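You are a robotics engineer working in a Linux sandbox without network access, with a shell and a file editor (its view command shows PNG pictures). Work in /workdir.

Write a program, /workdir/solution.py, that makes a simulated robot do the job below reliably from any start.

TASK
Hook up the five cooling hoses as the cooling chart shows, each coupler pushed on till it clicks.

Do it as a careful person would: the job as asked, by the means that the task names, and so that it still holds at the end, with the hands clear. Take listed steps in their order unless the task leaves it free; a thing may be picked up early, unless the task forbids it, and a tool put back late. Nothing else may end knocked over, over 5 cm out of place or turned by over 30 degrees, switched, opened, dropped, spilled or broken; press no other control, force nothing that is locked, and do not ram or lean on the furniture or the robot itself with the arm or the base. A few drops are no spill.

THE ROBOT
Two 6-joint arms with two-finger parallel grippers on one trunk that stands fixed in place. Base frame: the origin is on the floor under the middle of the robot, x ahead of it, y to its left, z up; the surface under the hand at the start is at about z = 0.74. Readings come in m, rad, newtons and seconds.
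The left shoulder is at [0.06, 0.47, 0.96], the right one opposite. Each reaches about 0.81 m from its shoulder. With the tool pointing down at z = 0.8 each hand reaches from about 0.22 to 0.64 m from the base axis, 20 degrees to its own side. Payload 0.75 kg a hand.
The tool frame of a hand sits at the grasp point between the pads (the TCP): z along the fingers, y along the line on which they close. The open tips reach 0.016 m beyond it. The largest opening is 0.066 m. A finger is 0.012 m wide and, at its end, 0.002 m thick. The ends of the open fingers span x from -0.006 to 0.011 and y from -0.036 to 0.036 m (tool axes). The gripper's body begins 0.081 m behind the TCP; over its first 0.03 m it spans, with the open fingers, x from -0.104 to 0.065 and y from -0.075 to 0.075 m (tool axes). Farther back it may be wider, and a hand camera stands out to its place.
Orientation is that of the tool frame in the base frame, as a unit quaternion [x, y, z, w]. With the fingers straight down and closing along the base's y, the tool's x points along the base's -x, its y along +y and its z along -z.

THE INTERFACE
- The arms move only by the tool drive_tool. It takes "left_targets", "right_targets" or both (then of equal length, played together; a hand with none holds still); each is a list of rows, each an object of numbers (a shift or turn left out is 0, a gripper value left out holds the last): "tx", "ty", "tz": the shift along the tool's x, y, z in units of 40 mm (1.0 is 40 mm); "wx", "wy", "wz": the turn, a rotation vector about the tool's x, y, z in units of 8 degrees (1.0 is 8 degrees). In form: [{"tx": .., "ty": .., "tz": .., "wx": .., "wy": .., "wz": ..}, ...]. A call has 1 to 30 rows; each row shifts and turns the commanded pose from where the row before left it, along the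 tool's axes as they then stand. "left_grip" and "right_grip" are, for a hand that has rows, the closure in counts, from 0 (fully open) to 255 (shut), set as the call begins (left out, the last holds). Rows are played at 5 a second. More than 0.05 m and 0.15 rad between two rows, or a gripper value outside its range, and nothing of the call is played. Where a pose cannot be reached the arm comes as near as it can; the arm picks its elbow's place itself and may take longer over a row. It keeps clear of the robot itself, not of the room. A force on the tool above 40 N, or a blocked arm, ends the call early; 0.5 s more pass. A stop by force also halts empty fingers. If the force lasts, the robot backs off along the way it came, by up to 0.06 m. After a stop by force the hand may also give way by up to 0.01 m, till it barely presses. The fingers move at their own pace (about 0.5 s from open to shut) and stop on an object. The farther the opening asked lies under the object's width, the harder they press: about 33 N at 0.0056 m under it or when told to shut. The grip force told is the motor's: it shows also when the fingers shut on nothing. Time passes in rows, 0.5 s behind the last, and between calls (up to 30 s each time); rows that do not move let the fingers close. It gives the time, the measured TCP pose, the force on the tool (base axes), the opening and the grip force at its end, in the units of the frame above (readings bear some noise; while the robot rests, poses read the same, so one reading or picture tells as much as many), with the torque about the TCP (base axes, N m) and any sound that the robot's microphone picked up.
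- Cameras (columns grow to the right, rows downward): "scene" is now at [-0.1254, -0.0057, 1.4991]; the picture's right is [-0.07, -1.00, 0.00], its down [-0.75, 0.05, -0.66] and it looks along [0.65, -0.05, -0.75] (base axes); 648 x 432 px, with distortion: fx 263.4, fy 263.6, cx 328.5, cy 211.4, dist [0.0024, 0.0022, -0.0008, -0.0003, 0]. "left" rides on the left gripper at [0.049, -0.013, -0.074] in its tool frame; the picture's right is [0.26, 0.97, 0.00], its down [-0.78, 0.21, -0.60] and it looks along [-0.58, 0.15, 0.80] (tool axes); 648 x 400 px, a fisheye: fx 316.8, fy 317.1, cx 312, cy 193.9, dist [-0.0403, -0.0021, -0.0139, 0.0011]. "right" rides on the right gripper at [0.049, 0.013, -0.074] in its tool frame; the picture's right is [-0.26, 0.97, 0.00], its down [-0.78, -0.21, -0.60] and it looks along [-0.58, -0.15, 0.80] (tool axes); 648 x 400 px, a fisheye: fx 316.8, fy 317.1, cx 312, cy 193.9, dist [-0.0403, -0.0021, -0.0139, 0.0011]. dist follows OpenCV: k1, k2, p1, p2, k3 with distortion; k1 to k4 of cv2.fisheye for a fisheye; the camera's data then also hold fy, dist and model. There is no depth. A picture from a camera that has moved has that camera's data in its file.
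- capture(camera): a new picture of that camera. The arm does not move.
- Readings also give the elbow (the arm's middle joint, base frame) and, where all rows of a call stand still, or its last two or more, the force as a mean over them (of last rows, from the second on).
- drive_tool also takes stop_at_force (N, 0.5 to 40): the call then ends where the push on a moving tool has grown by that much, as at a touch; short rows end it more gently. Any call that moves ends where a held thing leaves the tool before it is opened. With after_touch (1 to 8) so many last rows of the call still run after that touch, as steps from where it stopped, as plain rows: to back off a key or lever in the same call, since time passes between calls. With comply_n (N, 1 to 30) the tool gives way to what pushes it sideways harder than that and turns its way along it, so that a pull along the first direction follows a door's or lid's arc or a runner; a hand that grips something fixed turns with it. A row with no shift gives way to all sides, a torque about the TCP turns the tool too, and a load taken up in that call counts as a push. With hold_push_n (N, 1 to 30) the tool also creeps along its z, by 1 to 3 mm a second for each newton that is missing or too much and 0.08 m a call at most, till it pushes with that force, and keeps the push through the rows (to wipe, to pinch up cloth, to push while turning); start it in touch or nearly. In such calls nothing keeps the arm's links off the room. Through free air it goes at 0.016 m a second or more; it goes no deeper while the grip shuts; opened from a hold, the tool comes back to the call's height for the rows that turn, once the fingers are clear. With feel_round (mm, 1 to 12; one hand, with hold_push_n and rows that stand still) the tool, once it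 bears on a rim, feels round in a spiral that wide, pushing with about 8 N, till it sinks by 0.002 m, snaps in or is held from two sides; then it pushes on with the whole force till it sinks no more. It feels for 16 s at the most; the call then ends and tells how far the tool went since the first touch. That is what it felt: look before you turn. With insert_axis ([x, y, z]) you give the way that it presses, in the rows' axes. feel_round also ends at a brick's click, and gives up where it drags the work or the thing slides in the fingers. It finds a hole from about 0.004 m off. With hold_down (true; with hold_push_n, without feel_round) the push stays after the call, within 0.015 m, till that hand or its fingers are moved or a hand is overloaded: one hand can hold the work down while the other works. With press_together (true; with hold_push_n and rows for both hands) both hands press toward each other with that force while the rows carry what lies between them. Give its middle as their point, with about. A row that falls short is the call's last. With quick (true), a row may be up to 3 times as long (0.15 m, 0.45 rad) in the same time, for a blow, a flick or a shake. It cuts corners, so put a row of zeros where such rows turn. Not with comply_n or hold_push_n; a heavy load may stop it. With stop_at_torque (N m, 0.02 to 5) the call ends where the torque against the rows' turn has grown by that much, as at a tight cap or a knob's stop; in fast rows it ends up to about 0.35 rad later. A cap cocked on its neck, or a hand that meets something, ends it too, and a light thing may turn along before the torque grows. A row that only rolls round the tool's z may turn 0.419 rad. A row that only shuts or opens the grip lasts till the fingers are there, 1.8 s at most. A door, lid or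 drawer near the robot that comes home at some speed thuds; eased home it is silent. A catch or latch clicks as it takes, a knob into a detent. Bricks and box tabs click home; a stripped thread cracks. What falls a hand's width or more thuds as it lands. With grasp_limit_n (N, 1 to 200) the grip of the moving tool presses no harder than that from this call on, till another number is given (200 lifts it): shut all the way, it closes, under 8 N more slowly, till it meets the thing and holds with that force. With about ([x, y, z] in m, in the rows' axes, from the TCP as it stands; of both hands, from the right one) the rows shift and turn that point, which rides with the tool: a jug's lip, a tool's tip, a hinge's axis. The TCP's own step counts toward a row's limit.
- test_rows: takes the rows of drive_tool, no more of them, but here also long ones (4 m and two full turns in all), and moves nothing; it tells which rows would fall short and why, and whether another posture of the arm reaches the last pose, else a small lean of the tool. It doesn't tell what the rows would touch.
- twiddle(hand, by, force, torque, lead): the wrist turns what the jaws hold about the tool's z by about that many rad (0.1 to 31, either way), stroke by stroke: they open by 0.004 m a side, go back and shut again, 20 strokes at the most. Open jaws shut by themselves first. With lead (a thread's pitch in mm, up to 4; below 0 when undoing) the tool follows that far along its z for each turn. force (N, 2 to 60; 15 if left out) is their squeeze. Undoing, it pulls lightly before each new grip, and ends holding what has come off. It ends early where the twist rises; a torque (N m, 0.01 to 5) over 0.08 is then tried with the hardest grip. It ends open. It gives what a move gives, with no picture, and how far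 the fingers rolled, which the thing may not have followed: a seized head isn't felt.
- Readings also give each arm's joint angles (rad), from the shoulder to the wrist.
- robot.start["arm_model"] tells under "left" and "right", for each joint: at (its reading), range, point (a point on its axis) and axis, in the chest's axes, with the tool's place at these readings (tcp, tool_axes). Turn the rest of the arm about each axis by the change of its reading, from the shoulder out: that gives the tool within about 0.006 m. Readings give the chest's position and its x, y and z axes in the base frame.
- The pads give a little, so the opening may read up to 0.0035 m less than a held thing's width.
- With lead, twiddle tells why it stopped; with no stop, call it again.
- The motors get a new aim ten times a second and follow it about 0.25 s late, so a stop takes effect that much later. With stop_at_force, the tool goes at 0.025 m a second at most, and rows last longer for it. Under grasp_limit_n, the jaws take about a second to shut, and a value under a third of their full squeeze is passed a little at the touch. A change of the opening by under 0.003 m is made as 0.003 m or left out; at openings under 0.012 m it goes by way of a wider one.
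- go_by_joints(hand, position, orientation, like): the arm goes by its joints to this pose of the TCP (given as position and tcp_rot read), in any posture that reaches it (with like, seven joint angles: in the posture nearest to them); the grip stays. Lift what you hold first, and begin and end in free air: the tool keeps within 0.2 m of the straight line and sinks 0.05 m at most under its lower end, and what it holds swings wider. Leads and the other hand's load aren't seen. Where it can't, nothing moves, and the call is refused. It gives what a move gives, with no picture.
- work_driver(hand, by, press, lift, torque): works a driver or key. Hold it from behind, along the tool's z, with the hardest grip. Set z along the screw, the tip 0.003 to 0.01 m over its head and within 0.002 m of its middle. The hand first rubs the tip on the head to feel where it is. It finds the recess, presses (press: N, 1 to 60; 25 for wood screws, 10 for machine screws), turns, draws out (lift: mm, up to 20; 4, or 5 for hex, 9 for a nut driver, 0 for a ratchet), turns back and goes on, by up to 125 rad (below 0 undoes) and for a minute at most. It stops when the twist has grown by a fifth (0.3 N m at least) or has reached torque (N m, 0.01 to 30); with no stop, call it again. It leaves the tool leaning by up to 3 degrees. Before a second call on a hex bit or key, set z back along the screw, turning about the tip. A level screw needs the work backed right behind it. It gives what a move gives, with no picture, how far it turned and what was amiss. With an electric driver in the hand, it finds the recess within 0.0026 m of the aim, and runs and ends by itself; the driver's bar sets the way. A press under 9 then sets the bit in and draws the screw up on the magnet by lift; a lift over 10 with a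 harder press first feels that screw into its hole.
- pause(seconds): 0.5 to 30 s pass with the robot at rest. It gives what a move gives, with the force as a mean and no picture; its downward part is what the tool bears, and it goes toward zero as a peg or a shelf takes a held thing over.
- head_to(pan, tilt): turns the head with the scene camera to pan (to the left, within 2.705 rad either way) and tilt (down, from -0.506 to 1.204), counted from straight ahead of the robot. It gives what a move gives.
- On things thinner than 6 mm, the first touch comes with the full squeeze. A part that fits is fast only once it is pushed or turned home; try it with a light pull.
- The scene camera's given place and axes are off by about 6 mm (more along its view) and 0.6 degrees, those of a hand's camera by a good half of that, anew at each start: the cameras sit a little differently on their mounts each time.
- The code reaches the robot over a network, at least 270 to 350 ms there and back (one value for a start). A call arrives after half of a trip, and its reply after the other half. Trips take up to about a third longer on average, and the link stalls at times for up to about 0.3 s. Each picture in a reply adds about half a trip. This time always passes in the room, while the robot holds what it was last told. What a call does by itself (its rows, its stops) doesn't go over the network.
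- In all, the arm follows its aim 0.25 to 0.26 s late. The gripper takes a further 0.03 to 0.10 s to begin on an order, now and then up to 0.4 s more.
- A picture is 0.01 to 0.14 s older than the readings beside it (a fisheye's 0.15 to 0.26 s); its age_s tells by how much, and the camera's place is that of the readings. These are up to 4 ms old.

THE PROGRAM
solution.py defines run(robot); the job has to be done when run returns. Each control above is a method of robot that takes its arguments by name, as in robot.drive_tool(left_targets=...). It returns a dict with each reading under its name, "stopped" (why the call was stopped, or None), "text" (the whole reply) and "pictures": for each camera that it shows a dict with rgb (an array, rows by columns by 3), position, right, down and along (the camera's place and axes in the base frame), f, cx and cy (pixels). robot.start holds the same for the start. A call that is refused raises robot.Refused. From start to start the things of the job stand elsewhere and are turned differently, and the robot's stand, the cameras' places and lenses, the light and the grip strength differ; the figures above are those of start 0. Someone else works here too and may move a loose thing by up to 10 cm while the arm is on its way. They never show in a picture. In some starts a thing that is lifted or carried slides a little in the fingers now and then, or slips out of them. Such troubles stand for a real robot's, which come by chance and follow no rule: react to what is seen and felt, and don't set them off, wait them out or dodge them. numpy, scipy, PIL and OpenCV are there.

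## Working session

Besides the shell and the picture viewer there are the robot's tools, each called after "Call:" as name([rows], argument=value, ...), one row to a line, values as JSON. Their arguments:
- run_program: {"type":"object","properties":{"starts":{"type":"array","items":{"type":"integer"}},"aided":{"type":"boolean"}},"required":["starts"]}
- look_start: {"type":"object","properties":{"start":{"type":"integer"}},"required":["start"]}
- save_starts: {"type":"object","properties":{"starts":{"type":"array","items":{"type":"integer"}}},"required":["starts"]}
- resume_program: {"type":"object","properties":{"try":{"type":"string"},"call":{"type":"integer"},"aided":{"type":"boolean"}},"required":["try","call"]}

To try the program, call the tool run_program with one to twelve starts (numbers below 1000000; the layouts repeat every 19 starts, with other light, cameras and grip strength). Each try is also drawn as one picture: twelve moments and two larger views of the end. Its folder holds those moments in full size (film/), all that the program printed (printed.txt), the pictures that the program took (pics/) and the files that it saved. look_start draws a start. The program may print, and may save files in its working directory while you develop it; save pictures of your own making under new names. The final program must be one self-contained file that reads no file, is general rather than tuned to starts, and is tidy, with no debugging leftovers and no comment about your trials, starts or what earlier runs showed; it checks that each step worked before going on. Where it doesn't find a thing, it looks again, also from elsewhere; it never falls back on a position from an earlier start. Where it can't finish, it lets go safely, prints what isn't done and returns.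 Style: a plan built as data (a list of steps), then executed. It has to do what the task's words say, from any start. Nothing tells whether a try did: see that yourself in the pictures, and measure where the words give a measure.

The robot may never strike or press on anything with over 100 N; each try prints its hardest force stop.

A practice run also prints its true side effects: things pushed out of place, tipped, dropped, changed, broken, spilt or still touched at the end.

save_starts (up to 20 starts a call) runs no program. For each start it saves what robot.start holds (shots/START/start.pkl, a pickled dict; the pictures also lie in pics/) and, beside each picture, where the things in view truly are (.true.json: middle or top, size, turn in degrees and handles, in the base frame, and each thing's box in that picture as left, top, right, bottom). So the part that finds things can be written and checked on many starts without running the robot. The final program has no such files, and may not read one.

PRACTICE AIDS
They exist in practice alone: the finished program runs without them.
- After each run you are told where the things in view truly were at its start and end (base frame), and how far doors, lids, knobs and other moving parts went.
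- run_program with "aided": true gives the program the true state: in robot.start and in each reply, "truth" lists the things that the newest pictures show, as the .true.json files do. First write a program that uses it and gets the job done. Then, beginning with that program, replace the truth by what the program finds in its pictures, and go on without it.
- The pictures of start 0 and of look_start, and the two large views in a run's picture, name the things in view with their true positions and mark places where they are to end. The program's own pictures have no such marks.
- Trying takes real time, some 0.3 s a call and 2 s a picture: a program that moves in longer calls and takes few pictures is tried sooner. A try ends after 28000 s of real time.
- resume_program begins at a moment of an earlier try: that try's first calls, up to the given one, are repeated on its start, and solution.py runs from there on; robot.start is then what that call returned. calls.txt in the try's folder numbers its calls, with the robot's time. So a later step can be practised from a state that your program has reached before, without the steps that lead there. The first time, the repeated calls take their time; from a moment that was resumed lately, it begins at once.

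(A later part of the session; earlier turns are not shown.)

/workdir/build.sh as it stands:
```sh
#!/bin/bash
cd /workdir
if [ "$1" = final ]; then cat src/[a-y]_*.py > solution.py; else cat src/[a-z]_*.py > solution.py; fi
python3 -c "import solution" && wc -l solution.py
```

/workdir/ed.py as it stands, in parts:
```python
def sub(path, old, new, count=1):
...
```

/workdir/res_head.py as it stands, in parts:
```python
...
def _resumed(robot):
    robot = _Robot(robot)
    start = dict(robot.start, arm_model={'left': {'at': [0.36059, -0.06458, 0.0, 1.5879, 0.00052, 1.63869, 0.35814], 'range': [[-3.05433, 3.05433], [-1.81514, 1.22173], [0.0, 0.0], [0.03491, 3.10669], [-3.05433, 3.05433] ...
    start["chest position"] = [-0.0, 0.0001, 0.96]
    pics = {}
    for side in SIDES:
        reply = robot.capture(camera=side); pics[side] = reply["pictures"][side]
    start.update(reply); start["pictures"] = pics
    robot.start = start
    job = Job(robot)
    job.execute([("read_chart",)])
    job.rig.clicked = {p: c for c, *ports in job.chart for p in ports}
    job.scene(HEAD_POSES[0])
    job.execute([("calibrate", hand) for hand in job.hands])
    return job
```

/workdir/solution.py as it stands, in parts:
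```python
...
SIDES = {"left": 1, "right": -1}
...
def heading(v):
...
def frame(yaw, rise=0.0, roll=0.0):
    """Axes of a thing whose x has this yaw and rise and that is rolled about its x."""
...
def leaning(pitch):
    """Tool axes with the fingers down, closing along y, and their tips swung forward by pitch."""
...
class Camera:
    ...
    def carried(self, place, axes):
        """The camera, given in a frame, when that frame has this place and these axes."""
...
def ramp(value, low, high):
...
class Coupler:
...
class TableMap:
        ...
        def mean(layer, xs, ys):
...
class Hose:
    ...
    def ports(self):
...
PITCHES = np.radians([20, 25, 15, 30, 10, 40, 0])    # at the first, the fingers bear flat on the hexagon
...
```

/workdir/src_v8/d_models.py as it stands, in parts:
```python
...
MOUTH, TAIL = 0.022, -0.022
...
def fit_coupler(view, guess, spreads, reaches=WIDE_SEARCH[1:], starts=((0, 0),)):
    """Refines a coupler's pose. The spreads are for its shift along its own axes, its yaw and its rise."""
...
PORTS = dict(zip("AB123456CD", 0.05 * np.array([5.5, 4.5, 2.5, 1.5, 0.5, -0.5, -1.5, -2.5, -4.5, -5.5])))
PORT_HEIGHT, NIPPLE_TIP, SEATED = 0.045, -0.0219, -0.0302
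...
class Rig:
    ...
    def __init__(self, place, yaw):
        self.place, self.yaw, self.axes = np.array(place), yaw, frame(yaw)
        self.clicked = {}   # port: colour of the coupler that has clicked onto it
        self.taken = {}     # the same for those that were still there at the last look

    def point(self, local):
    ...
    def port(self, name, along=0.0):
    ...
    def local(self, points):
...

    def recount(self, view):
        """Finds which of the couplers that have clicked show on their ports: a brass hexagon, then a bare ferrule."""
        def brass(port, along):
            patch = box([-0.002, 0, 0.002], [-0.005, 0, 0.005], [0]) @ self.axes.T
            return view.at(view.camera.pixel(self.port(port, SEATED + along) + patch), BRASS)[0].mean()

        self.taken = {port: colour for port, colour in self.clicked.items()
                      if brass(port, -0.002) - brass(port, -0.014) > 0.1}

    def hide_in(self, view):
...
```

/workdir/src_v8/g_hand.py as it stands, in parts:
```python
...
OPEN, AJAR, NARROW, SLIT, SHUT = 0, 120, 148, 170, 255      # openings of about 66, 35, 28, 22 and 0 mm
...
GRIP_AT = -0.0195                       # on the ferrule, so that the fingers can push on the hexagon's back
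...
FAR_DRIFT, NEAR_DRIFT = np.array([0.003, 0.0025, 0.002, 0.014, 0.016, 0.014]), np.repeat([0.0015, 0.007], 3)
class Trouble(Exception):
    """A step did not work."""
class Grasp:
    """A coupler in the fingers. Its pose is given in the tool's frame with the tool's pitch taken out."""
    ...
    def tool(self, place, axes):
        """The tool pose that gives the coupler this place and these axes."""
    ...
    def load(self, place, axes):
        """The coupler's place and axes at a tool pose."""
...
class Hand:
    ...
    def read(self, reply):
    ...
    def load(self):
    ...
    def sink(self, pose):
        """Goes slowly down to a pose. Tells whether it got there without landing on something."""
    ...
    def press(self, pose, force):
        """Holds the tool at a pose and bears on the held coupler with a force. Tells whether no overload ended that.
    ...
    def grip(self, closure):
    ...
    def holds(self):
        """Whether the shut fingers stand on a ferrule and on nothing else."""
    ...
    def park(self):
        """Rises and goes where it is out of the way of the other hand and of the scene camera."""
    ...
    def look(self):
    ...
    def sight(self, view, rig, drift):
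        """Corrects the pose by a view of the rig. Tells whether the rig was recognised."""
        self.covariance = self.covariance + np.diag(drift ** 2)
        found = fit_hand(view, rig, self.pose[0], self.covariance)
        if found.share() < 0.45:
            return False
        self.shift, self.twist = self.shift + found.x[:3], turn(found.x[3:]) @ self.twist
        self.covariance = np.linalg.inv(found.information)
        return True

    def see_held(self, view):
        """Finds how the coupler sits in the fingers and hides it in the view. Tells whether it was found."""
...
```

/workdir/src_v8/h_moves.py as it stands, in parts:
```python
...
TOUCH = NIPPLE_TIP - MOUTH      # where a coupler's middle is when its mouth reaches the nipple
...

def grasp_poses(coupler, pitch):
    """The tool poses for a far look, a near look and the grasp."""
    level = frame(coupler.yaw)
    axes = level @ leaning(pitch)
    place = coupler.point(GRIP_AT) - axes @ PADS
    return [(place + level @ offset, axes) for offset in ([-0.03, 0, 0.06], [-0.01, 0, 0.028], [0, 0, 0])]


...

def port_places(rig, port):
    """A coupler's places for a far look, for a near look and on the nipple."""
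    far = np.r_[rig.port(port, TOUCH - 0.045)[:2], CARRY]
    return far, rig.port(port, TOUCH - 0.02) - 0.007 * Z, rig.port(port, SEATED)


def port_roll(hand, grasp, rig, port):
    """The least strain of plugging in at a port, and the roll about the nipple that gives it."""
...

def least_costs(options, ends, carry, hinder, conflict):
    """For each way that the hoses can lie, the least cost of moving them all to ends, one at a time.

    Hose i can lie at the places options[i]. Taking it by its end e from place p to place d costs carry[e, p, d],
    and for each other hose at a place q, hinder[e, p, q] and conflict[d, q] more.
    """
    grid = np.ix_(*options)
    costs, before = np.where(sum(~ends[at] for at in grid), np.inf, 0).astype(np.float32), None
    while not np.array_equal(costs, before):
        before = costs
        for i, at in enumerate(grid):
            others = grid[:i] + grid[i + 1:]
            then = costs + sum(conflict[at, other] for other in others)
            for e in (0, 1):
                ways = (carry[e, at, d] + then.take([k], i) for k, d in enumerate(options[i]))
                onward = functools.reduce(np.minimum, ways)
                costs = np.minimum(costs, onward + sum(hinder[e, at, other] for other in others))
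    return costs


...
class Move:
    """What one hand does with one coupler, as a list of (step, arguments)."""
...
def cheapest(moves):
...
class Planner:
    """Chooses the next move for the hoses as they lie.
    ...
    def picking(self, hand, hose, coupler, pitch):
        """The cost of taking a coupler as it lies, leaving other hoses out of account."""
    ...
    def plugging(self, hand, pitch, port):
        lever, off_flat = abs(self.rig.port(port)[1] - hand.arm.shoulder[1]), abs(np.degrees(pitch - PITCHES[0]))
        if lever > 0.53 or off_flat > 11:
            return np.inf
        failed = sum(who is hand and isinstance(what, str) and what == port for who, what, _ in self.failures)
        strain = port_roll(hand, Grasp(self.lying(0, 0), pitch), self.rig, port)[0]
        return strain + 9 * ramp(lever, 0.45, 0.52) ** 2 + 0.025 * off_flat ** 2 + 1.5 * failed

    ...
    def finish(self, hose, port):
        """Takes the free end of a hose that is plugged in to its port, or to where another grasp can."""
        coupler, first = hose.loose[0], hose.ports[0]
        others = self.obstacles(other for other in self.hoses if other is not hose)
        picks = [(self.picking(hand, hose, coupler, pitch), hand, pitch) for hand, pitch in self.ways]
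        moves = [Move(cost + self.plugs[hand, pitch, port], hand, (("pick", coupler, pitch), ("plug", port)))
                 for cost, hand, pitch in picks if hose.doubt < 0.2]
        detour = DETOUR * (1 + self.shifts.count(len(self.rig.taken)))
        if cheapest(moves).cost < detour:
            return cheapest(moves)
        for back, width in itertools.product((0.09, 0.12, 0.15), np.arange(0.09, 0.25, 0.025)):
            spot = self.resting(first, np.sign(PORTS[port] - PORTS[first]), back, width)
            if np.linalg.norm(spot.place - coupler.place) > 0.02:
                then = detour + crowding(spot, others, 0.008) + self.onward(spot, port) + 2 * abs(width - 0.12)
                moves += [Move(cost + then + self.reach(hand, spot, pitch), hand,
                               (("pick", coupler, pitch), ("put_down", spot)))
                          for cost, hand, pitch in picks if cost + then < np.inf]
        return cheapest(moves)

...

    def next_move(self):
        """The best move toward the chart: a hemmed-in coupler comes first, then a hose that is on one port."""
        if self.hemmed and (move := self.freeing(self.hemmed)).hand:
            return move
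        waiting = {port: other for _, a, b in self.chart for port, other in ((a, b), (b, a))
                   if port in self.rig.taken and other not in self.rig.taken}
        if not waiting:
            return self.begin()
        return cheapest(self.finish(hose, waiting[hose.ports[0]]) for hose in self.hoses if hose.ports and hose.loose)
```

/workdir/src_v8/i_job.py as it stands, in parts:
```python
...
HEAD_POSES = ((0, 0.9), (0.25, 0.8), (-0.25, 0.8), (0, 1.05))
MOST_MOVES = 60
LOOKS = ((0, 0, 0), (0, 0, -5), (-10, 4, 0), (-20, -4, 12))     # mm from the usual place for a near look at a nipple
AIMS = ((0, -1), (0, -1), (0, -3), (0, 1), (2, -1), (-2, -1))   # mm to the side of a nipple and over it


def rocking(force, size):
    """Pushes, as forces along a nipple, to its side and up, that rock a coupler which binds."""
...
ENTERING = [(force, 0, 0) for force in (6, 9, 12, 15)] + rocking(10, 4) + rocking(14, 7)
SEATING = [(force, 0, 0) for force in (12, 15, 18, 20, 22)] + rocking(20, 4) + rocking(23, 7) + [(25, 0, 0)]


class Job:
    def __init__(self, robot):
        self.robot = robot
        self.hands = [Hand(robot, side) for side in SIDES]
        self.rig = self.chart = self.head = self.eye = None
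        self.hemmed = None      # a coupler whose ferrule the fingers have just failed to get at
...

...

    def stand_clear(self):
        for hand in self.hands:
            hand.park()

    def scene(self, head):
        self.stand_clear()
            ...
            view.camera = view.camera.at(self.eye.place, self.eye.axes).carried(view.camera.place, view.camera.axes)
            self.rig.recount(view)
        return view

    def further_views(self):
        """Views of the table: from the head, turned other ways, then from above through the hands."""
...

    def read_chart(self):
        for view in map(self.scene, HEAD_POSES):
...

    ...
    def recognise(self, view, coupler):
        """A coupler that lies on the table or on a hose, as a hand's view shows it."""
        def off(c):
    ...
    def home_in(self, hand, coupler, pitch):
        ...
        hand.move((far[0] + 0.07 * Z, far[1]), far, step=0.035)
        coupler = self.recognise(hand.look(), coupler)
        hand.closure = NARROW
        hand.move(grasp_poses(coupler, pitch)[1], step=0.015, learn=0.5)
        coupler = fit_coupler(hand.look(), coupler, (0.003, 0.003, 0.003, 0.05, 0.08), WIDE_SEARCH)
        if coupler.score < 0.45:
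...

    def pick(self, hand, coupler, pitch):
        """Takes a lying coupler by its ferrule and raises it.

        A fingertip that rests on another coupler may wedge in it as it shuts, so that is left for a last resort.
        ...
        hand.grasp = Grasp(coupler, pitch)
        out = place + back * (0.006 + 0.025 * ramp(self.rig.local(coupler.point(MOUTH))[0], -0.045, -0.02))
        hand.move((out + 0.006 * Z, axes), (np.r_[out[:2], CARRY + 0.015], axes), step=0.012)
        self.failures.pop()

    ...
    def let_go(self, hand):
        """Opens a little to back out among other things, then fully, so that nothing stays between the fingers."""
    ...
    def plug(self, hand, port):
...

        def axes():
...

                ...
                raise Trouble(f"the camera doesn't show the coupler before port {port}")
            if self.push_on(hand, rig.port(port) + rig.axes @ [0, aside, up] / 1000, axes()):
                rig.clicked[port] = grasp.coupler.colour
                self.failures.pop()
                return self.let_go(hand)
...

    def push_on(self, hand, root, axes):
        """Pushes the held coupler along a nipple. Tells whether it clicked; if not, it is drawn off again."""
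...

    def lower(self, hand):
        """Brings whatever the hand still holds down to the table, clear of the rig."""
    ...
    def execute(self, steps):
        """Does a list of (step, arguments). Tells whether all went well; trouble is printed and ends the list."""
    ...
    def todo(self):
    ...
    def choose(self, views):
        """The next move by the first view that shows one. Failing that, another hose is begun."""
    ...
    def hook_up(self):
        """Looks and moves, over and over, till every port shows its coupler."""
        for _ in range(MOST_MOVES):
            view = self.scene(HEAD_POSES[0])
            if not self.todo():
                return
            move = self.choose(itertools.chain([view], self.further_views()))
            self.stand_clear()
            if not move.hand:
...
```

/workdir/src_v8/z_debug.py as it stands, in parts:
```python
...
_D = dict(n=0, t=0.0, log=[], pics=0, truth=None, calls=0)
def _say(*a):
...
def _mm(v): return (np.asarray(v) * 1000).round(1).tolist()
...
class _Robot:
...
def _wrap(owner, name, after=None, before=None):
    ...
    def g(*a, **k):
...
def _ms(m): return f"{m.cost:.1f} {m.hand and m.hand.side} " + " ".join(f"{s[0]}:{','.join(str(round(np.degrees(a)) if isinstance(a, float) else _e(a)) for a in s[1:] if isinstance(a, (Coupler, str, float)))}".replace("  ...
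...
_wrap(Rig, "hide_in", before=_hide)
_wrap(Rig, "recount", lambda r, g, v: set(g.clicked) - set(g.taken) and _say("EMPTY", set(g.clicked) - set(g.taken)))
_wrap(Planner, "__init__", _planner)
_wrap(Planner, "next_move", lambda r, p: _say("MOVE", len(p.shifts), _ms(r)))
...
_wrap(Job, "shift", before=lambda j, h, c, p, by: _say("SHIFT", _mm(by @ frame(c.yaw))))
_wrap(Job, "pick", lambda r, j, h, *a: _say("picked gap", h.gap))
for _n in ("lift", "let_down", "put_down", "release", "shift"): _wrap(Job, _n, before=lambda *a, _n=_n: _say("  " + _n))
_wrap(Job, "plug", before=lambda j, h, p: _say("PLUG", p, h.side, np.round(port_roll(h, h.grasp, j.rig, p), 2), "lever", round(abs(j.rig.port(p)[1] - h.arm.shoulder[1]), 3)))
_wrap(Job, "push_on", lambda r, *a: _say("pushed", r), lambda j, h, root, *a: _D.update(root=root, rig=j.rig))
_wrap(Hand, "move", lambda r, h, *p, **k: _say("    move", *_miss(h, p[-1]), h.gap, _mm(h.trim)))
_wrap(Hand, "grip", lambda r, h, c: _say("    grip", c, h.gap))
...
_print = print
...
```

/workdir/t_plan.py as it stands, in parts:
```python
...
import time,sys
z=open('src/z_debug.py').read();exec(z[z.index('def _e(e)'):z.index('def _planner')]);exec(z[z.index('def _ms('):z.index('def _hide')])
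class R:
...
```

View /workdir/v/m.png

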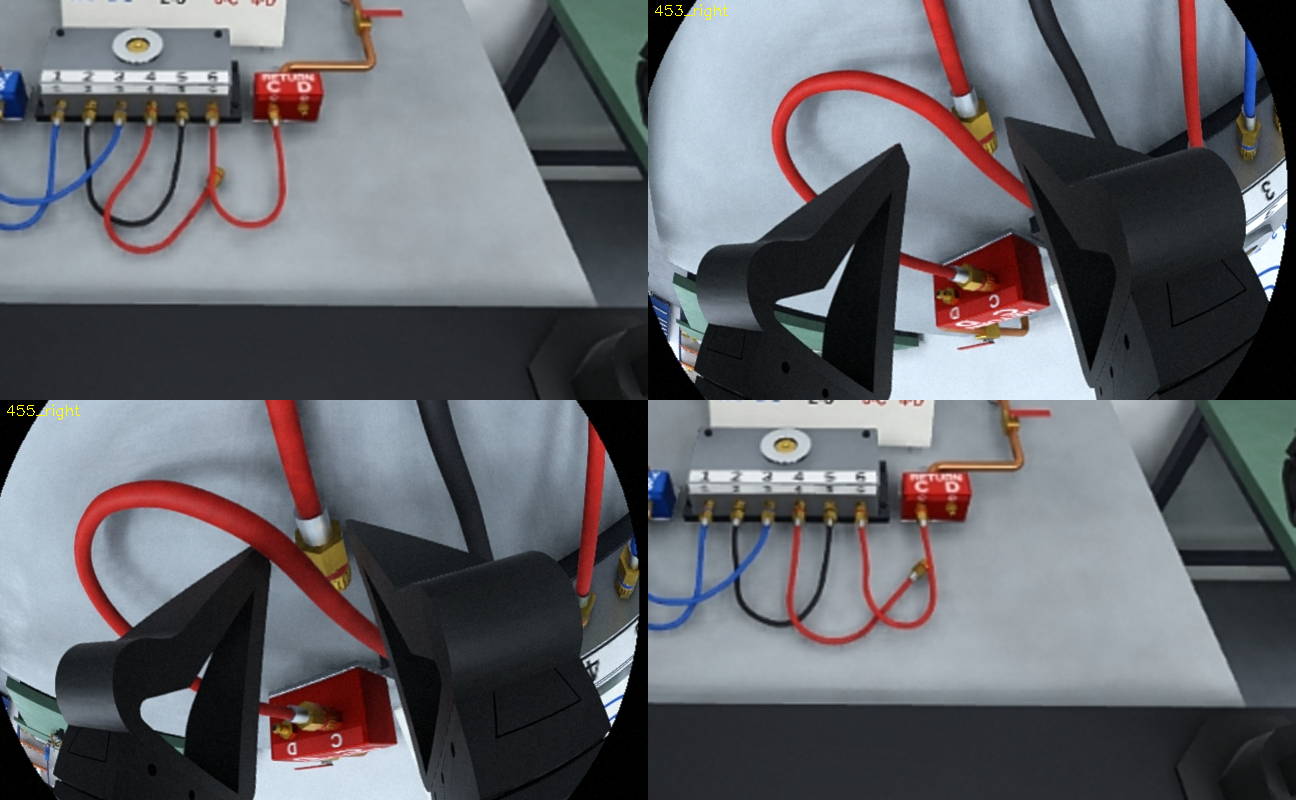

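```bash
cd /workdir && python3 - <<'E'
from ed import sub
# ---- rig
sub('src/d_models.py','''        self.clicked = {}   # port: colour of the coupler that has clicked onto it
        self.taken = {}     # the same for those that were still there at the last look
''','''        self.taken = {}     # port: colour of the coupler that has clicked onto it
''')
sub('src/d_models.py','''    def recount(self, view):
        """Finds which of the couplers that have clicked show on their ports: a brass hexagon, then a bare ferrule."""
''','''    def missing(self, view):
        """The taken ports that don't show a coupler from afar: a brass hexagon, then a bare ferrule."""
''')
sub('src/d_models.py','''        self.taken = {port: colour for port, colour in self.clicked.items()
                      if brass(port, -0.002) - brass(port, -0.014) > 0.1}
''','''        return [port for port in self.taken if brass(port, -0.002) - brass(port, -0.014) < 0.1]

    def coupler_on(self, view, port, colour):
        """The coupler that a near view shows on a port's nipple, if any."""
        found = fit_coupler(view, Coupler(colour, self.port(port, SEATED), self.yaw), (0.006, 0.001, 0.001, 0.05, 0.05),
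                            starts=((0, 0), (-0.004, 0), (-0.009, 0)))
        along, *aside = self.local(found.point(MOUTH)) - [0, PORTS[port], PORT_HEIGHT]
        return found if found.score > 0.5 and along > NIPPLE_TIP and np.hypot(*aside) < 0.003 else None
''')
# ---- hand
sub('src/g_hand.py','''        self.covariance = np.linalg.inv(found.information)
        return True
''','''        self.covariance = np.linalg.inv(found.information)
        view.camera = view.camera.at(self.mount.place, self.mount.axes).carried(*self.pose)
        return True
''')
# ---- planner
sub('src/h_moves.py','''def grasp_poses(coupler, pitch):
    """The tool poses for a far look, a near look and the grasp."""
    level = frame(coupler.yaw)
''','''def grasp_poses(coupler, pitch, roll=0.0):
    """The tool poses for a far look, a near look and the grasp."""
    level = frame(coupler.yaw, 0, roll)
''')
sub('src/h_moves.py','''def least_costs(''','''def overhang(coupler, points):
    """How far a lying coupler has to be drawn back to come out from under things."""
    x, y, _ = ((points - coupler.place) @ frame(coupler.yaw)).T
    return (MOUTH + 0.015 - x[(np.abs(y) < 0.02) & (x > GRIP_AT)]).max(initial=0)


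def least_costs(''')
sub('src/h_moves.py','''        picks = [(self.picking(hand, hose, coupler, pitch), hand, pitch) for hand, pitch in self.ways]
        moves = [Move(cost + self.plugs[hand, pitch, port], hand, (("pick", coupler, pitch), ("plug", port)))
''','''        picks = [(self.picking(hand, hose, coupler, pitch), hand, pitch) for hand, pitch in self.ways]
        draw = overhang(coupler, others)
        moves = [Move(cost + self.plugs[hand, pitch, port], hand, (("pick", coupler, pitch, draw), ("plug", port)))
''')
sub('src/h_moves.py','''                               (("pick", coupler, pitch), ("put_down", spot)))
''','''                               (("pick", coupler, pitch, draw), ("put_down", spot)))
''')
sub('src/h_moves.py','''def port_places(''','''def failed_on(failures, port):
    """The hands that have failed to get a coupler onto a port, once for each time."""
    return [hand for hand, place, _ in failures if isinstance(place, str) and place == port]


def port_places(''')
sub('src/h_moves.py','''        failed = sum(who is hand and isinstance(what, str) and what == port for who, what, _ in self.failures)
''','''        failed = failed_on(self.failures, port).count(hand)
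''')
sub('src/h_moves.py','''    def next_move(self):''','''    def reseating(self, port, coupler):
        """Pushes home a coupler that stands short of its seat."""
        return cheapest(Move(self.plugs[hand, pitch, port], hand, (("press_home", port, coupler, pitch),))
                        for hand, pitch in self.ways)

    def next_move(self):''')
# ---- job
sub('src/i_job.py','''MOST_MOVES = 60
''','''MOST_MOVES = 60
BANKS = ("AB", "123", "456", "CD")      # ports that one near view takes in
PLAY = 0.0012                           # how far short of its seat a coupler that is home may seem to stand
''')
sub('src/i_job.py','''class Job:
''','''class Pusher:
    """A hand that works the coupler it holds along a nipple; root and axes are what it aims at."""

    def __init__(self, hand, root, axes):
        self.hand, self.root, self.axes = hand, root, axes

    def at(self, along):
        return self.hand.grasp.tool(self.root + self.axes[:, 0] * along, self.axes)

    def depth(self):
        return (self.hand.load[0] - self.root) @ self.axes[:, 0]

    def astray(self):
        return np.linalg.norm(np.cross(self.hand.load[0] - self.root, self.axes[:, 0])) > 0.008

    def clicked(self):
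        return self.hand.sounds.rfind("snap") > self.hand.sounds.rfind("pop")

    def push(self, force, aside=0, up=0):
        ahead = min(self.depth() + 0.002 * np.sign(force), SEATED + 0.012)
        return self.hand.press(self.at(ahead), frame(heading(self.axes[:, 0])) @ [force, aside, up])

    def work(self, pushes, done):
        """Pushes till done() holds; after an overload it goes on more gently, after a second one it stops."""
        most = np.inf
        for force, aside, up in pushes:
            free = self.push(min(force, most), aside, up)
            if done() or self.astray() or (not free and most < np.inf):
                break
            most = most if free else force - 3
        return done()

    def touch(self):
        self.hand.sounds = ""
        for force in (0.1, 2, 4):
            self.push(force)

    def ease(self):
        self.push(6)
        self.push(0)

    def seat(self):
        """Pushes on a coupler that has entered. Tells whether it clicked."""
        self.touch()
        self.work(SEATING, self.clicked)
        self.ease()
        return self.clicked()

    def put_on(self):
        """Brings the coupler to the nipple and pushes it on. Tells whether it clicked; if not, it is drawn off."""
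        for before in (0.015, 0.011, 0.007, 0.003):
            self.hand.move(self.at(TOUCH - before), step=0.004, learn=0.6)
        self.hand.move(self.at(TOUCH + 0.001), step=0.003)
        self.touch()
        first = self.depth()
        entered = self.work(ENTERING, lambda: self.clicked() or self.depth() > first + 0.0025) and not self.astray()
        if entered and not self.clicked():
            self.work(SEATING, self.clicked)
        self.ease()
        if self.clicked():
            return True
        for pull in (2, 5, 8, 12):
            self.push(-pull)
            if self.depth() < TOUCH + 0.001:
                break
        self.hand.move(self.at(TOUCH - 0.015), step=0.005)
        return False


class Job:
''')
s=open('src/i_job.py').read()
a=s.index('    def push_on(self'); b=s.index('    def lower(self')
s=s[:a]+'''    def press_home(self, hand, port, coupler, pitch):
        """Takes a coupler that stands short of its seat by the ferrule and pushes it on till it clicks."""
        self.failures.append((hand, port, pitch))
        roll = port_roll(hand, Grasp(coupler, pitch), self.rig, port)[1]
        far = grasp_poses(coupler, pitch, roll)[0]
        hand.closure = AJAR
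        hand.move((far[0] + 0.04 * Z, far[1]), far, learn=0.5)
        hand.sight(hand.look(), self.rig, FAR_DRIFT)
        coupler = self.close_in(hand, coupler, pitch, roll)
        _, near, (place, axes) = grasp_poses(coupler, pitch, roll)
        hand.move((place + 0.3 * (near[0] - place), axes), step=0.01, learn=0.7)
        if not hand.sink((place, axes)):
            raise Trouble("something lies in the fingers' way")
        hand.grip(SHUT)
        if not hand.holds():
            raise Trouble("the fingers didn't close on the ferrule")
        hand.grasp = Grasp(coupler, pitch)
        if Pusher(hand, self.rig.port(port), self.rig.axes @ frame(0, 0, roll)).seat():
            self.failures.pop()
        self.let_go(hand)

'''+s[b:]
open('src/i_job.py','w').write(s)
sub('src/i_job.py','''            if self.push_on(hand, rig.port(port) + rig.axes @ [0, aside, up] / 1000, axes()):
                rig.clicked[port] = grasp.coupler.colour
''','''            if Pusher(hand, rig.port(port) + rig.axes @ [0, aside, up] / 1000, axes()).put_on():
                rig.taken[port] = grasp.coupler.colour
''')
sub('src/i_job.py','''            self.rig.recount(view)
''','')
sub('src/i_job.py','''        coupler = self.recognise(hand.look(), coupler)
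        hand.closure = NARROW
        hand.move(grasp_poses(coupler, pitch)[1], step=0.015, learn=0.5)
''','''        return self.close_in(hand, self.recognise(hand.look(), coupler), pitch)

    def close_in(self, hand, coupler, pitch, roll=0.0):
        """Brings the fingers just over a coupler and looks again. Gives the coupler as it shows from there."""
        hand.closure = NARROW
        hand.move(grasp_poses(coupler, pitch, roll)[1], step=0.015, learn=0.5)
''')
sub('src/i_job.py','''    def pick(self, hand, coupler, pitch):
        """Takes a lying coupler by its ferrule and raises it.
''','''    def pick(self, hand, coupler, pitch, draw=0.0):
        """Takes a lying coupler by its ferrule, draws it back from under what may be over it and raises it.
''')
sub('src/i_job.py','''        out = place + back * (0.006 + 0.025 * ramp(self.rig.local(coupler.point(MOUTH))[0], -0.045, -0.02))
''','''        out = place + back * (0.006 + max(draw, 0.025 * ramp(self.rig.local(coupler.point(MOUTH))[0], -0.045, -0.02)))
''')
sub('src/i_job.py','''    def read_chart(self):''','''    def near_views(self, ports):
        """Views down on some neighbouring ports through the hands, from the easiest places first."""
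        rig, across, options = self.rig, np.mean([PORTS[port] for port in ports]), []
        for pitch, aside, hand in itertools.product((0.35, 0.5, 0.17), (0, 0.04), self.hands):
            place = rig.point([-0.015 - 0.13 * pitch, across + aside * SIDES[hand.side], PORT_HEIGHT + 0.08])
            pose = place, rig.axes @ leaning(pitch)
            options.append((hand.strain([pose]), hand, pose))
        for strain, hand, pose in sorted(options, key=lambda option: option[0])[:4]:
            if strain < np.inf:
                self.stand_clear(hand)
                hand.closure = OPEN
                hand.move((pose[0] + 0.02 * Z, pose[1]), pose)
                view = hand.look()
                if hand.sight(view, rig, FAR_DRIFT):
                    yield view

    def couplers_on(self, ports, colours):
        """The couplers that show from near by on some neighbouring ports."""
        found = dict.fromkeys(ports)
        for view in self.near_views(ports):
            found = {port: found[port] or self.rig.coupler_on(view, port, colours[port]) for port in ports}
            if all(found.values()):
                break
        return {port: coupler for port, coupler in found.items() if coupler}

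    def unseated(self, view):
        """A port and its coupler that stands short of its seat, if there is one.

        It looks from near by at the ports whose couplers the scene view misses, and at all once all are taken.
        A port that shows no coupler either way counts as open again.
        """
        rig, colours = self.rig, dict(self.rig.taken)
        missing = rig.missing(view)
        doubtful = missing if self.todo() else colours
        rig.taken = {port: colour for port, colour in colours.items() if port not in missing}
        found = {}
        for bank in BANKS:
            if ports := [port for port in bank if port in doubtful]:
                found.update(self.couplers_on(ports, colours))
        rig.taken.update({port: coupler.colour for port, coupler in found.items()})
        return next(((port, c) for port, c in found.items() if rig.local(c.place)[0] < SEATED - PLAY), None)

    def read_chart(self):''')
sub('src/i_job.py','''    def stand_clear(self):
        for hand in self.hands:
            hand.park()
''','''    def stand_clear(self, but=None):
        for hand in self.hands:
            if hand is not but:
                hand.park()
''')
sub('src/i_job.py','''        """Looks and moves, over and over, till every port shows its coupler."""
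        for _ in range(MOST_MOVES):
            view = self.scene(HEAD_POSES[0])
            if not self.todo():
                return
            move = self.choose(itertools.chain([view], self.further_views()))
''','''        """Looks and moves, over and over, till every port shows its coupler fully home."""
        for _ in range(MOST_MOVES):
            view = self.scene(HEAD_POSES[0])
            if unseated := self.unseated(view):
                if len(failed_on(self.failures, unseated[0])) > 3:
                    del self.rig.taken[unseated[0]]
                    raise Trouble(f"the coupler on port {unseated[0]} doesn't go home")
                move = Planner(self, view).reseating(*unseated)
            elif self.todo():
                move = self.choose(itertools.chain([view], self.further_views()))
            else:
                return
''')
# ---- debug
sub('src/z_debug.py','''_wrap(Rig, "recount", lambda r, g, v: set(g.clicked) - set(g.taken) and _say("EMPTY", set(g.clicked) - set(g.taken)))
''','''_wrap(Rig, "missing", lambda r, g, v: r and _say("EMPTY", r))
_wrap(Rig, "coupler_on", lambda r, g, v, p, c: _say("SEAT", p, r and (round((SEATED - g.local(r.place)[0]) * 1000, 1), _mm((g.local(r.point(MOUTH)) - [0, PORTS[p], PORT_HEIGHT])[1:]), round(r.score, 2))))
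_wrap(Planner, "reseating", lambda r, p, *a: _say("MOVE", _ms(r)))
''')
sub('src/z_debug.py','''_wrap(Job, "push_on", lambda r, *a: _say("pushed", r), lambda j, h, root, *a: _D.update(root=root, rig=j.rig))
''','''for _n in ("put_on", "seat"): _wrap(Pusher, _n, lambda r, *a: _say("pushed", r), lambda p: _D.update(root=p.root, rig=_D["job"].rig))
''')
sub('src/z_debug.py','''_wrap(Job, "pick", lambda r, j, h, *a: _say("picked gap", h.gap))''','''_wrap(Job, "pick", lambda r, j, h, *a: _say("picked gap", h.gap, "DRAW" * bool(a[2:] and a[2]), _mm(a[2:])))''')
sub('res_head.py','''    job.rig.clicked = {p: c for c, *ports in job.chart for p in ports}
    job.scene(HEAD_POSES[0])
''','''    job.rig.taken = {p: c for c, *ports in job.chart for p in ports}
    for p in job.rig.missing(job.scene(HEAD_POSES[0])): del job.rig.taken[p]
''')
E
cat > x18.py <<'E'
def run(robot):
    job = _resumed(robot)
    _print(job.execute([("hook_up",), ("inspect",), ("stand_clear",)]), job.todo())
E
grep -n "clicked\b" src/*.py | grep -v "self.clicked\|def clicked"; ./build.sh; cat res_head.py x18.py >> solution.py; awk 'length>120' src/[a-y]_*.py
```

```text
src/d_models.py:116:        self.taken = {}     # port: colour of the coupler that has clicked onto it
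src/i_job.py:64:        """Pushes on a coupler that has entered. Tells whether it clicked."""
src/i_job.py:71:        """Brings the coupler to the nipple and pushes it on. Tells whether it clicked; if not, it is drawn off."""
2002 solution.py
```

Call:
resume_program(try="040_start152", call=459)

```text
start 152: the program ran to its end; ended at 1052 s after 83 calls; force stops 1, the hardest at 40 N; side effects: none; picture: runs/046_start152/film.png
truly, at the start (base frame, m): blue hose middle [0.302, 0.373, 0.746]; blue hose coupler middle [0.389, 0.465, 0.75], turned -69.0 degrees; blue hose coupler middle [0.428, 0.364, 0.75], turned -69.0 degrees; blue hose middle [0.334, 0.041, 0.746]; blue hose coupler middle [0.395, 0.153, 0.75], turned -58.0 degrees; blue hose coupler middle [0.47, 0.043, 0.75], turned -66.0 degrees; black hose middle [0.383, -0.28, 0.746]; black hose coupler middle [0.453, -0.175, 0.75], turned -59.0 degrees; black hose coupler middle [0.509, -0.268, 0.75], turned -59.0 degrees; red hose middle [0.313, 0.184, 0.746]; red hose coupler middle [0.37, 0.297, 0.75], turned -53.0 degrees; red hose coupler middle [0.437, 0.212, 0.75], turned -54.0 degrees; red hose middle [0.296, -0.068, 0.751]; red hose coupler middle [0.367, 0.015, 0.751], turned 158.0 degrees; red hose coupler middle [0.393, -0.049, 0.75], turned 83.0 degrees
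truly, at the end (base frame, m): blue hose middle [0.425, 0.251, 0.775]; blue hose coupler middle [0.526, 0.375, 0.785], turned -90.0 degrees; blue hose coupler middle [0.526, 0.125, 0.785], turned -91.0 degrees; blue hose middle [0.413, 0.275, 0.765]; blue hose coupler middle [0.526, 0.325, 0.785], turned -90.0 degrees; blue hose coupler middle [0.525, 0.225, 0.785], turned -90.0 degrees; black hose middle [0.416, 0.099, 0.764]; black hose coupler middle [0.526, 0.175, 0.785], turned -90.0 degrees; black hose coupler middle [0.526, 0.025, 0.785], turned -90.0 degrees; red hose middle [0.425, -0.05, 0.777]; red hose coupler middle [0.526, 0.075, 0.785], turned -90.0 degrees; red hose coupler middle [0.526, -0.175, 0.786], turned -91.0 degrees; red hose middle [0.413, -0.079, 0.773]; red hose coupler middle [0.526, -0.125, 0.785], turned 91.0 degrees; red hose coupler middle [0.526, -0.025, 0.785], turned 90.0 degrees
True []
```

```bash
cd /workdir && grep -vE "^\[[0-9 sp]*\]   fit|mount" runs/046_start152/dbg.txt | cut -c1-200 | tail -75
```

```text
[19 914s p7]     grip 0 0.0659
[20 918s p7]     move [-0.6, 0.1, -0.9] [-0.1, 0.1, 0.3] 0.0659 [0.0, 0.0, 0.0]
[21 918s p8]   rig [12.1, 16.0, 3.1] [-3.3, -2.2, 5.3] 0.22
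[22 922s p8]     move [-0.5, -0.7, -1.3] [-0.2, -0.1, 0.2] 0.0659 [0.0, 0.0, 0.0]
[23 922s p9]   rig [3.5, 16.2, 6.6] [-4.9, -3.1, 8.0] 0.66
[27 931s p10]     move [-0.9, 1.2, -0.7] [0.3, 0.0, -0.2] 0.0658 [0.0, 0.0, 0.0]
[28 931s p11]   rig [-0.8, -4.4, 1.8] [-0.5, -0.8, 0.1] 0.59
[28 931s p11] SEAT A (np.float64(-0.2), [0.8, -0.3], np.float64(0.62))
[28 931s p11] SEAT B (np.float64(-0.5), [0.2, -0.8], np.float64(0.71))
[29 935s p11]     move [-0.9, -0.4, -0.5] [0.0, 0.2, -0.1] 0.0658 [0.0, 0.0, 0.0]
[30 935s p12]   rig [-2.1, -0.2, -1.0] [0.5, 0.6, -0.5] 0.66
[30 935s p12] SEAT 1 (np.float64(0.2), [0.2, -0.5], np.float64(0.78))
[30 935s p12] SEAT 2 (np.float64(-0.1), [-0.0, -0.3], np.float64(0.69))
[30 935s p12] SEAT 3 (np.float64(-0.4), [-0.6, 0.1], np.float64(0.88))
[31 938s p12]     move [-0.5, -0.9, -1.2] [0.1, 0.1, -0.1] 0.0658 [0.0, 0.0, 0.0]
[32 938s p13]   rig [-0.3, -0.1, -0.1] [0.1, 0.5, -1.0] 0.7
[32 938s p13] SEAT 4 (np.float64(0.0), [-0.0, 0.0], np.float64(0.67))
[32 938s p13] SEAT 5 (np.float64(-0.4), [-0.3, -0.7], np.float64(0.8))
[32 938s p13] SEAT 6 (np.float64(2.4), [0.3, 0.1], np.float64(0.73))
[35 949s p13]     move [-0.4, -1.6, -1.6] [-0.2, 0.1, -0.0] 0.0659 [0.0, 0.0, 0.0]
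[36 949s p14]   rig [-0.3, -4.3, -3.5] [-0.2, -0.4, 0.3] 0.65
[36 949s p14] SEAT C (np.float64(-0.4), [0.5, -0.2], np.float64(0.84))
[36 949s p14] SEAT D (np.float64(-0.5), [-0.2, -0.6], np.float64(0.67))
[36 949s p14] survey b['A','3'] b['B','1'] k['2','5'] r['4','D'] r['6','C']
[36 949s p14] MOVE 0.2 right press_home:6,(528,-23,1),20
[39 961s p14]     move [-0.7, -1.0, -1.9] [-0.1, -0.0, 0.2] 0.0348 [0.3, 0.5, 1.0]
[40 961s p15]   rig [-0.3, -0.3, -1.0] [0.8, -1.1, -0.2] 0.73
[41 963s p15]     move [-0.3, 0.8, 0.1] [0.1, 0.0, -0.2] 0.0279 [0.5, 0.1, 0.9]
[43 965s p16]     move [0.3, 1.2, -0.2] [0.1, 0.2, 0.0] 0.0279 [0.3, -0.8, 1.0]
[44 966s p16]     move [-1.1, 0.9, 0.7] [0.1, 0.2, 0.1] 0.0279 [0.3, -0.8, 1.0]
[45 968s p16]     grip 255 0.0111
[46 969s p16]     press 0 [-31.7, 1.3, 0.5] [0.0, 0.5, 0.5] [-6.9, -6.5, 2.2] 0.0111 [-0.  0.]
[47 971s p16]     press 2 [-31.3, 1.9, 1.1] [-0.0, 0.4, 0.4] [-13.9, -9.4, 3.5] 0.0111 [-0.  0.]
[48 972s p16]     press 4 [-31.3, 1.4, -0.1] [-0.2, 0.4, 0.4] [-13.8, -8.2, 4.1] 0.0111 [-0.  0.]
[49 975s p16]     press 12 [-28.7, 0.6, 0.4] [-0.3, -0.2, 0.5] [-17.5, -6.6, 3.2] 0.0111 [-0.  0.]
[50 978s p16]     press 15 [-28.9, 1.5, -0.1] [-0.5, 0.0, 0.5] [-21.1, -11.3, 3.9] 0.0111 [-0.  0.]
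[51 982s p16]     press 18 [-27.8, 1.9, -0.8] [-0.4, -0.2, 0.8] [-14.7, -4.7, 3.7] 0.0111 [-0.  0.]
[52 984s p16]     press 20 [-26.6, 1.2, 0.3] [-0.4, -0.2, 0.6] [-11.3, 0.8, 5.2] 0.0111 [-0.  0.]
[53 988s p16]     press 22 [-26.4, 1.4, -0.0] [-0.5, -0.2, 0.7] [-17.5, -6.4, 3.6] 0.0111 [-0.  0.]
[54 991s p16]     press 20 [-25.9, 1.7, 1.1] [-0.5, -0.2, 0.6] [-18.6, -9.1, 6.9] 0.0111 [-0. -4.]
[55 994s p16]     press 20 [-25.2, 1.2, 0.7] [-0.4, -0.1, 0.5] [-8.0, 4.0, 3.1] 0.0111 [-0.  4.]
[56 997s p16]     press 20 [-25.2, 1.2, 0.7] [-0.4, -0.1, 0.5] [-23.1, -12.5, 4.8] 0.0111 [4. 0.]
[57 1000s p16]     press 20 [-25.1, 1.3, 0.8] [-0.5, -0.0, 0.4] [-12.2, -0.1, 7.4] 0.0111 [-4.  0.]
[58 1003s p16]     press 23 [-25.1, 1.3, -0.3] [-0.5, -0.0, 0.5] [-9.8, 1.8, 9.9] 0.0111 [-0. -7.]
[59 1006s p16]     press 23 [-25.7, 2.1, -0.3] [-0.6, -0.1, 0.7] [-13.2, -0.4, 3.2] 0.0111 [-0.  7.]
[60 1009s p16]     press 23 [-25.0, 1.4, -0.5] [-0.5, -0.0, 0.6] [-8.2, 0.5, 6.2] 0.0111 [7. 0.]
[61 1012s p16]     press 23 [-24.6, 1.5, -0.1] [-0.5, -0.2, 0.6] [-12.1, 1.9, 6.1] 0.0111 [-7.  0.]
[62 1014s p16] STOPPED stopped in row 6 (right hand): the force on the tool passed its limit at 40 N (the readings are from after the stop); the commanded pose is now the measured one
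[62 1014s p16]     press OVER 25 [-25.8, 2.0, 0.1] [-0.6, -0.1, 0.7] [0.5, 0.8, 3.5] 0.0111 [-0.  0.]
[63 1015s p16]     press 6 [-25.3, 2.1, 0.6] [-0.3, 0.0, 0.6] [-17.1, -9.9, 5.0] 0.0111 [-0.  0.]
[64 1017s p16]     press 0 [-25.6, 1.5, 0.1] [-0.0, -0.1, 0.4] [7.4, 9.2, 2.0] 0.0111 [0. 0.]
[64 1017s p16] pushed False
[65 1018s p16]     grip 148 0.0279
[66 1019s p16]     move [-0.1, -1.6, -2.2] [-0.2, 0.6, -0.3] 0.0279 [0.3, -0.8, 1.0]
[67 1021s p16]     grip 0 0.066
[68 1022s p16]     move [1.5, -1.5, -0.0] [-0.0, 0.2, -0.4] 0.066 [0.3, -0.8, 1.0]
[71 1028s p17]     move [0.1, 1.1, -0.9] [0.3, -0.1, -0.1] 0.0658 [0.0, 0.0, 0.0]
[72 1028s p18]   rig [2.3, 1.3, 0.8] [-0.4, -1.1, 1.4] 0.57
[72 1028s p18] SEAT A (np.float64(-0.4), [0.4, -0.5], np.float64(0.63))
[72 1028s p18] SEAT B (np.float64(-0.6), [-0.0, -0.6], np.float64(0.7))
[73 1032s p18]     move [-0.3, 0.4, -1.7] [0.3, 0.2, -0.4] 0.0658 [0.0, 0.0, 0.0]
[74 1032s p19]   rig [-2.1, -1.4, -0.1] [0.4, 0.6, -0.5] 0.7
[74 1032s p19] SEAT 1 (np.float64(0.4), [0.3, -0.3], np.float64(0.73))
[74 1032s p19] SEAT 2 (np.float64(-0.1), [0.1, -0.3], np.float64(0.74))
[74 1032s p19] SEAT 3 (np.float64(-0.5), [-0.7, 0.2], np.float64(0.85))
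[75 1036s p19]     move [-1.0, 2.3, -4.6] [0.8, 0.4, 0.0] 0.0658 [0.0, 0.0, 0.0]
[76 1036s p20]   rig [-0.3, 0.1, -0.4] [0.0, 0.6, -0.8] 0.7
[76 1036s p20] SEAT 4 (np.float64(-0.1), [0.1, 0.1], np.float64(0.75))
[76 1036s p20] SEAT 5 (np.float64(-0.6), [-0.4, -0.2], np.float64(0.81))
[76 1036s p20] SEAT 6 (np.float64(0.1), [0.4, 0.0], np.float64(0.78))
[79 1046s p20]     move [-0.9, -0.8, -1.5] [-0.2, 0.1, 0.1] 0.066 [0.0, 0.0, 0.0]
[80 1046s p21]   rig [0.1, -1.3, -1.1] [-0.7, 0.8, 0.3] 0.73
[80 1046s p21] SEAT C (np.float64(-0.1), [0.4, -0.2], np.float64(0.79))
[80 1046s p21] SEAT D (np.float64(-0.2), [-0.2, -0.5], np.float64(0.65))
[83 1051s p22] survey b['A','3'] b['B','1'] k['2','5'] r['4','D'] r['6','C']
```

```bash
cd /workdir && grep -c HEARD runs/046_start152/dbg.txt; cat > x19.py <<'E'
def _seat(p):
    _D.update(root=p.root, rig=_D["job"].rig)
    p.hand.sounds = ""
    for f in (0.1, -2, -5, -8, -12, -15, -6, -0.1):
        p.push(f); _print(f, round(p.depth() * 1000, 1), p.hand.gap, p.hand.sounds)
    return True
Pusher.seat = _seat
def run(robot):
    job = _resumed(robot); rig = job.rig
    c = job.couplers_on("456", rig.taken)["6"]; _print("short", SEATED - rig.local(c.place)[0])
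    job.stand_clear()
    job.press_home(job.hands[1], "6", c, PITCHES[0])
    c = job.couplers_on("456", rig.taken).get("6"); _print("short", c and SEATED - rig.local(c.place)[0])
    job.stand_clear()
E
./build.sh; cat res_head.py x19.py >> solution.py
```

```text
0
2002 solution.py
```

Call:
resume_program(try="040_start152", call=459)

```text
start 152: the program ran to its end; ended at 1001 s after 61 calls; force stops 0; side effects: none; picture: runs/047_start152/film.png
truly, at the start (base frame, m): blue hose middle [0.302, 0.373, 0.746]; blue hose coupler middle [0.389, 0.465, 0.75], turned -69.0 degrees; blue hose coupler middle [0.428, 0.364, 0.75], turned -69.0 degrees; blue hose middle [0.334, 0.041, 0.746]; blue hose coupler middle [0.395, 0.153, 0.75], turned -58.0 degrees; blue hose coupler middle [0.47, 0.043, 0.75], turned -66.0 degrees; black hose middle [0.383, -0.28, 0.746]; black hose coupler middle [0.453, -0.175, 0.75], turned -59.0 degrees; black hose coupler middle [0.509, -0.268, 0.75], turned -59.0 degrees; red hose middle [0.313, 0.184, 0.746]; red hose coupler middle [0.37, 0.297, 0.75], turned -53.0 degrees; red hose coupler middle [0.437, 0.212, 0.75], turned -54.0 degrees; red hose middle [0.296, -0.068, 0.751]; red hose coupler middle [0.367, 0.015, 0.751], turned 158.0 degrees; red hose coupler middle [0.393, -0.049, 0.75], turned 83.0 degrees
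truly, at the end (base frame, m): blue hose middle [0.425, 0.25, 0.775]; blue hose coupler middle [0.526, 0.375, 0.785], turned -90.0 degrees; blue hose coupler middle [0.526, 0.125, 0.785], turned -91.0 degrees; blue hose middle [0.413, 0.275, 0.765]; blue hose coupler middle [0.526, 0.325, 0.785], turned -90.0 degrees; blue hose coupler middle [0.525, 0.225, 0.785], turned -90.0 degrees; black hose middle [0.416, 0.099, 0.763]; black hose coupler middle [0.526, 0.175, 0.785], turned -90.0 degrees; black hose coupler middle [0.526, 0.025, 0.785], turned -90.0 degrees; red hose middle [0.427, -0.051, 0.771]; red hose coupler middle [0.526, 0.075, 0.785], turned -89.0 degrees; red hose coupler middle [0.526, -0.175, 0.786], turned -90.0 degrees; red hose middle [0.381, -0.108, 0.761]; red hose coupler middle [0.526, -0.125, 0.785], turned 91.0 degrees; red hose coupler middle [0.436, -0.004, 0.751], turned 116.0 degrees
short 0.0023782412975094334
0.1 -30.7 0.0109 
-2 -30.0 0.0109 
-5 -31.4 0.0111 
-8 -31.9 0.0111 
-12 -69.6 0.0111 pop
-15 -107.1 0.0111 pop
-6 -127.8 0.0111 pop
-0.1 -130.2 0.0111 pop
short None
```

```bash
cd /workdir && python3 - <<'E'
from ed import sub
sub('src/i_job.py','''SEATING = [(force, 0, 0) for force in (12, 15, 18, 20, 22)] + rocking(20, 4) + rocking(23, 7) + [(25, 0, 0)]
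''','''FIRM = [(force, 0, 0) for force in (12, 15, 18, 20, 22)]
SEATING = FIRM + rocking(20, 4) + rocking(23, 7) + [(25, 0, 0)]
''')
sub('src/i_job.py','''    def seat(self):
        """Pushes on a coupler that has entered. Tells whether it clicked."""
        self.touch()
        self.work(SEATING, self.clicked)
        self.ease()
        return self.clicked()
''','''    def seat(self, pushes):
        """Pushes on a coupler that is on the nipple already; one that its catch still holds gives no click."""
        self.touch()
        self.work(pushes, self.clicked)
        self.ease()
''')
sub('src/i_job.py','''and pushes it on till it clicks."""
        self.failures.append((hand, port, pitch))
''','''and pushes it home, harder a second time."""
        pushes = SEATING if failed_on(self.failures, port) else FIRM
        self.failures.append((hand, port, pitch))
''')
sub('src/i_job.py','''        if Pusher(hand, self.rig.port(port), self.rig.axes @ frame(0, 0, roll)).seat():
            self.failures.pop()
''','''        Pusher(hand, self.rig.port(port), self.rig.axes @ frame(0, 0, roll)).seat(pushes)
''')
sub('src/z_debug.py','lambda p: _D.update(root=p.root','lambda p, *a: _D.update(root=p.root')
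sub('src/z_debug.py','''r and (round((SEATED - g.local(r.place)[0]) * 1000, 1), _mm((g.local(r.point(MOUTH)) - [0, PORTS[p], PORT_HEIGHT])[1:]), round(r.score, 2))))''','''*([_mm(SEATED - g.local(r.place)[0]), *_mm((g.local(r.point(MOUTH)) - [0, PORTS[p], PORT_HEIGHT])[1:]), round(r.score, 2)] if r else ["none"])))''')
E
./build.sh; cat res_head.py x18.py >> solution.py
```

```text
2002 solution.py
```

Call:
resume_program(try="040_start152", call=406)

```text
start 152: the program ran to its end; ended at 1099 s after 167 calls; force stops 0; side effects: none; picture: runs/048_start152/film.png
truly, at the start (base frame, m): blue hose middle [0.302, 0.373, 0.746]; blue hose coupler middle [0.389, 0.465, 0.75], turned -69.0 degrees; blue hose coupler middle [0.428, 0.364, 0.75], turned -69.0 degrees; blue hose middle [0.334, 0.041, 0.746]; blue hose coupler middle [0.395, 0.153, 0.75], turned -58.0 degrees; blue hose coupler middle [0.47, 0.043, 0.75], turned -66.0 degrees; black hose middle [0.383, -0.28, 0.746]; black hose coupler middle [0.453, -0.175, 0.75], turned -59.0 degrees; black hose coupler middle [0.509, -0.268, 0.75], turned -59.0 degrees; red hose middle [0.313, 0.184, 0.746]; red hose coupler middle [0.37, 0.297, 0.75], turned -53.0 degrees; red hose coupler middle [0.437, 0.212, 0.75], turned -54.0 degrees; red hose middle [0.296, -0.068, 0.751]; red hose coupler middle [0.367, 0.015, 0.751], turned 158.0 degrees; red hose coupler middle [0.393, -0.049, 0.75], turned 83.0 degrees
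truly, at the end (base frame, m): blue hose middle [0.425, 0.251, 0.775]; blue hose coupler middle [0.526, 0.375, 0.785], turned -90.0 degrees; blue hose coupler middle [0.526, 0.125, 0.785], turned -91.0 degrees; blue hose middle [0.413, 0.275, 0.765]; blue hose coupler middle [0.526, 0.325, 0.785], turned -90.0 degrees; blue hose coupler middle [0.525, 0.225, 0.785], turned -90.0 degrees; black hose middle [0.416, 0.099, 0.764]; black hose coupler middle [0.526, 0.175, 0.785], turned -90.0 degrees; black hose coupler middle [0.526, 0.025, 0.785], turned -90.0 degrees; red hose middle [0.425, -0.05, 0.776]; red hose coupler middle [0.526, 0.075, 0.785], turned -90.0 degrees; red hose coupler middle [0.526, -0.175, 0.785], turned -90.0 degrees; red hose middle [0.413, -0.078, 0.773]; red hose coupler middle [0.526, -0.125, 0.785], turned 91.0 degrees; red hose coupler middle [0.526, -0.025, 0.785], turned 90.0 degrees
True []
```

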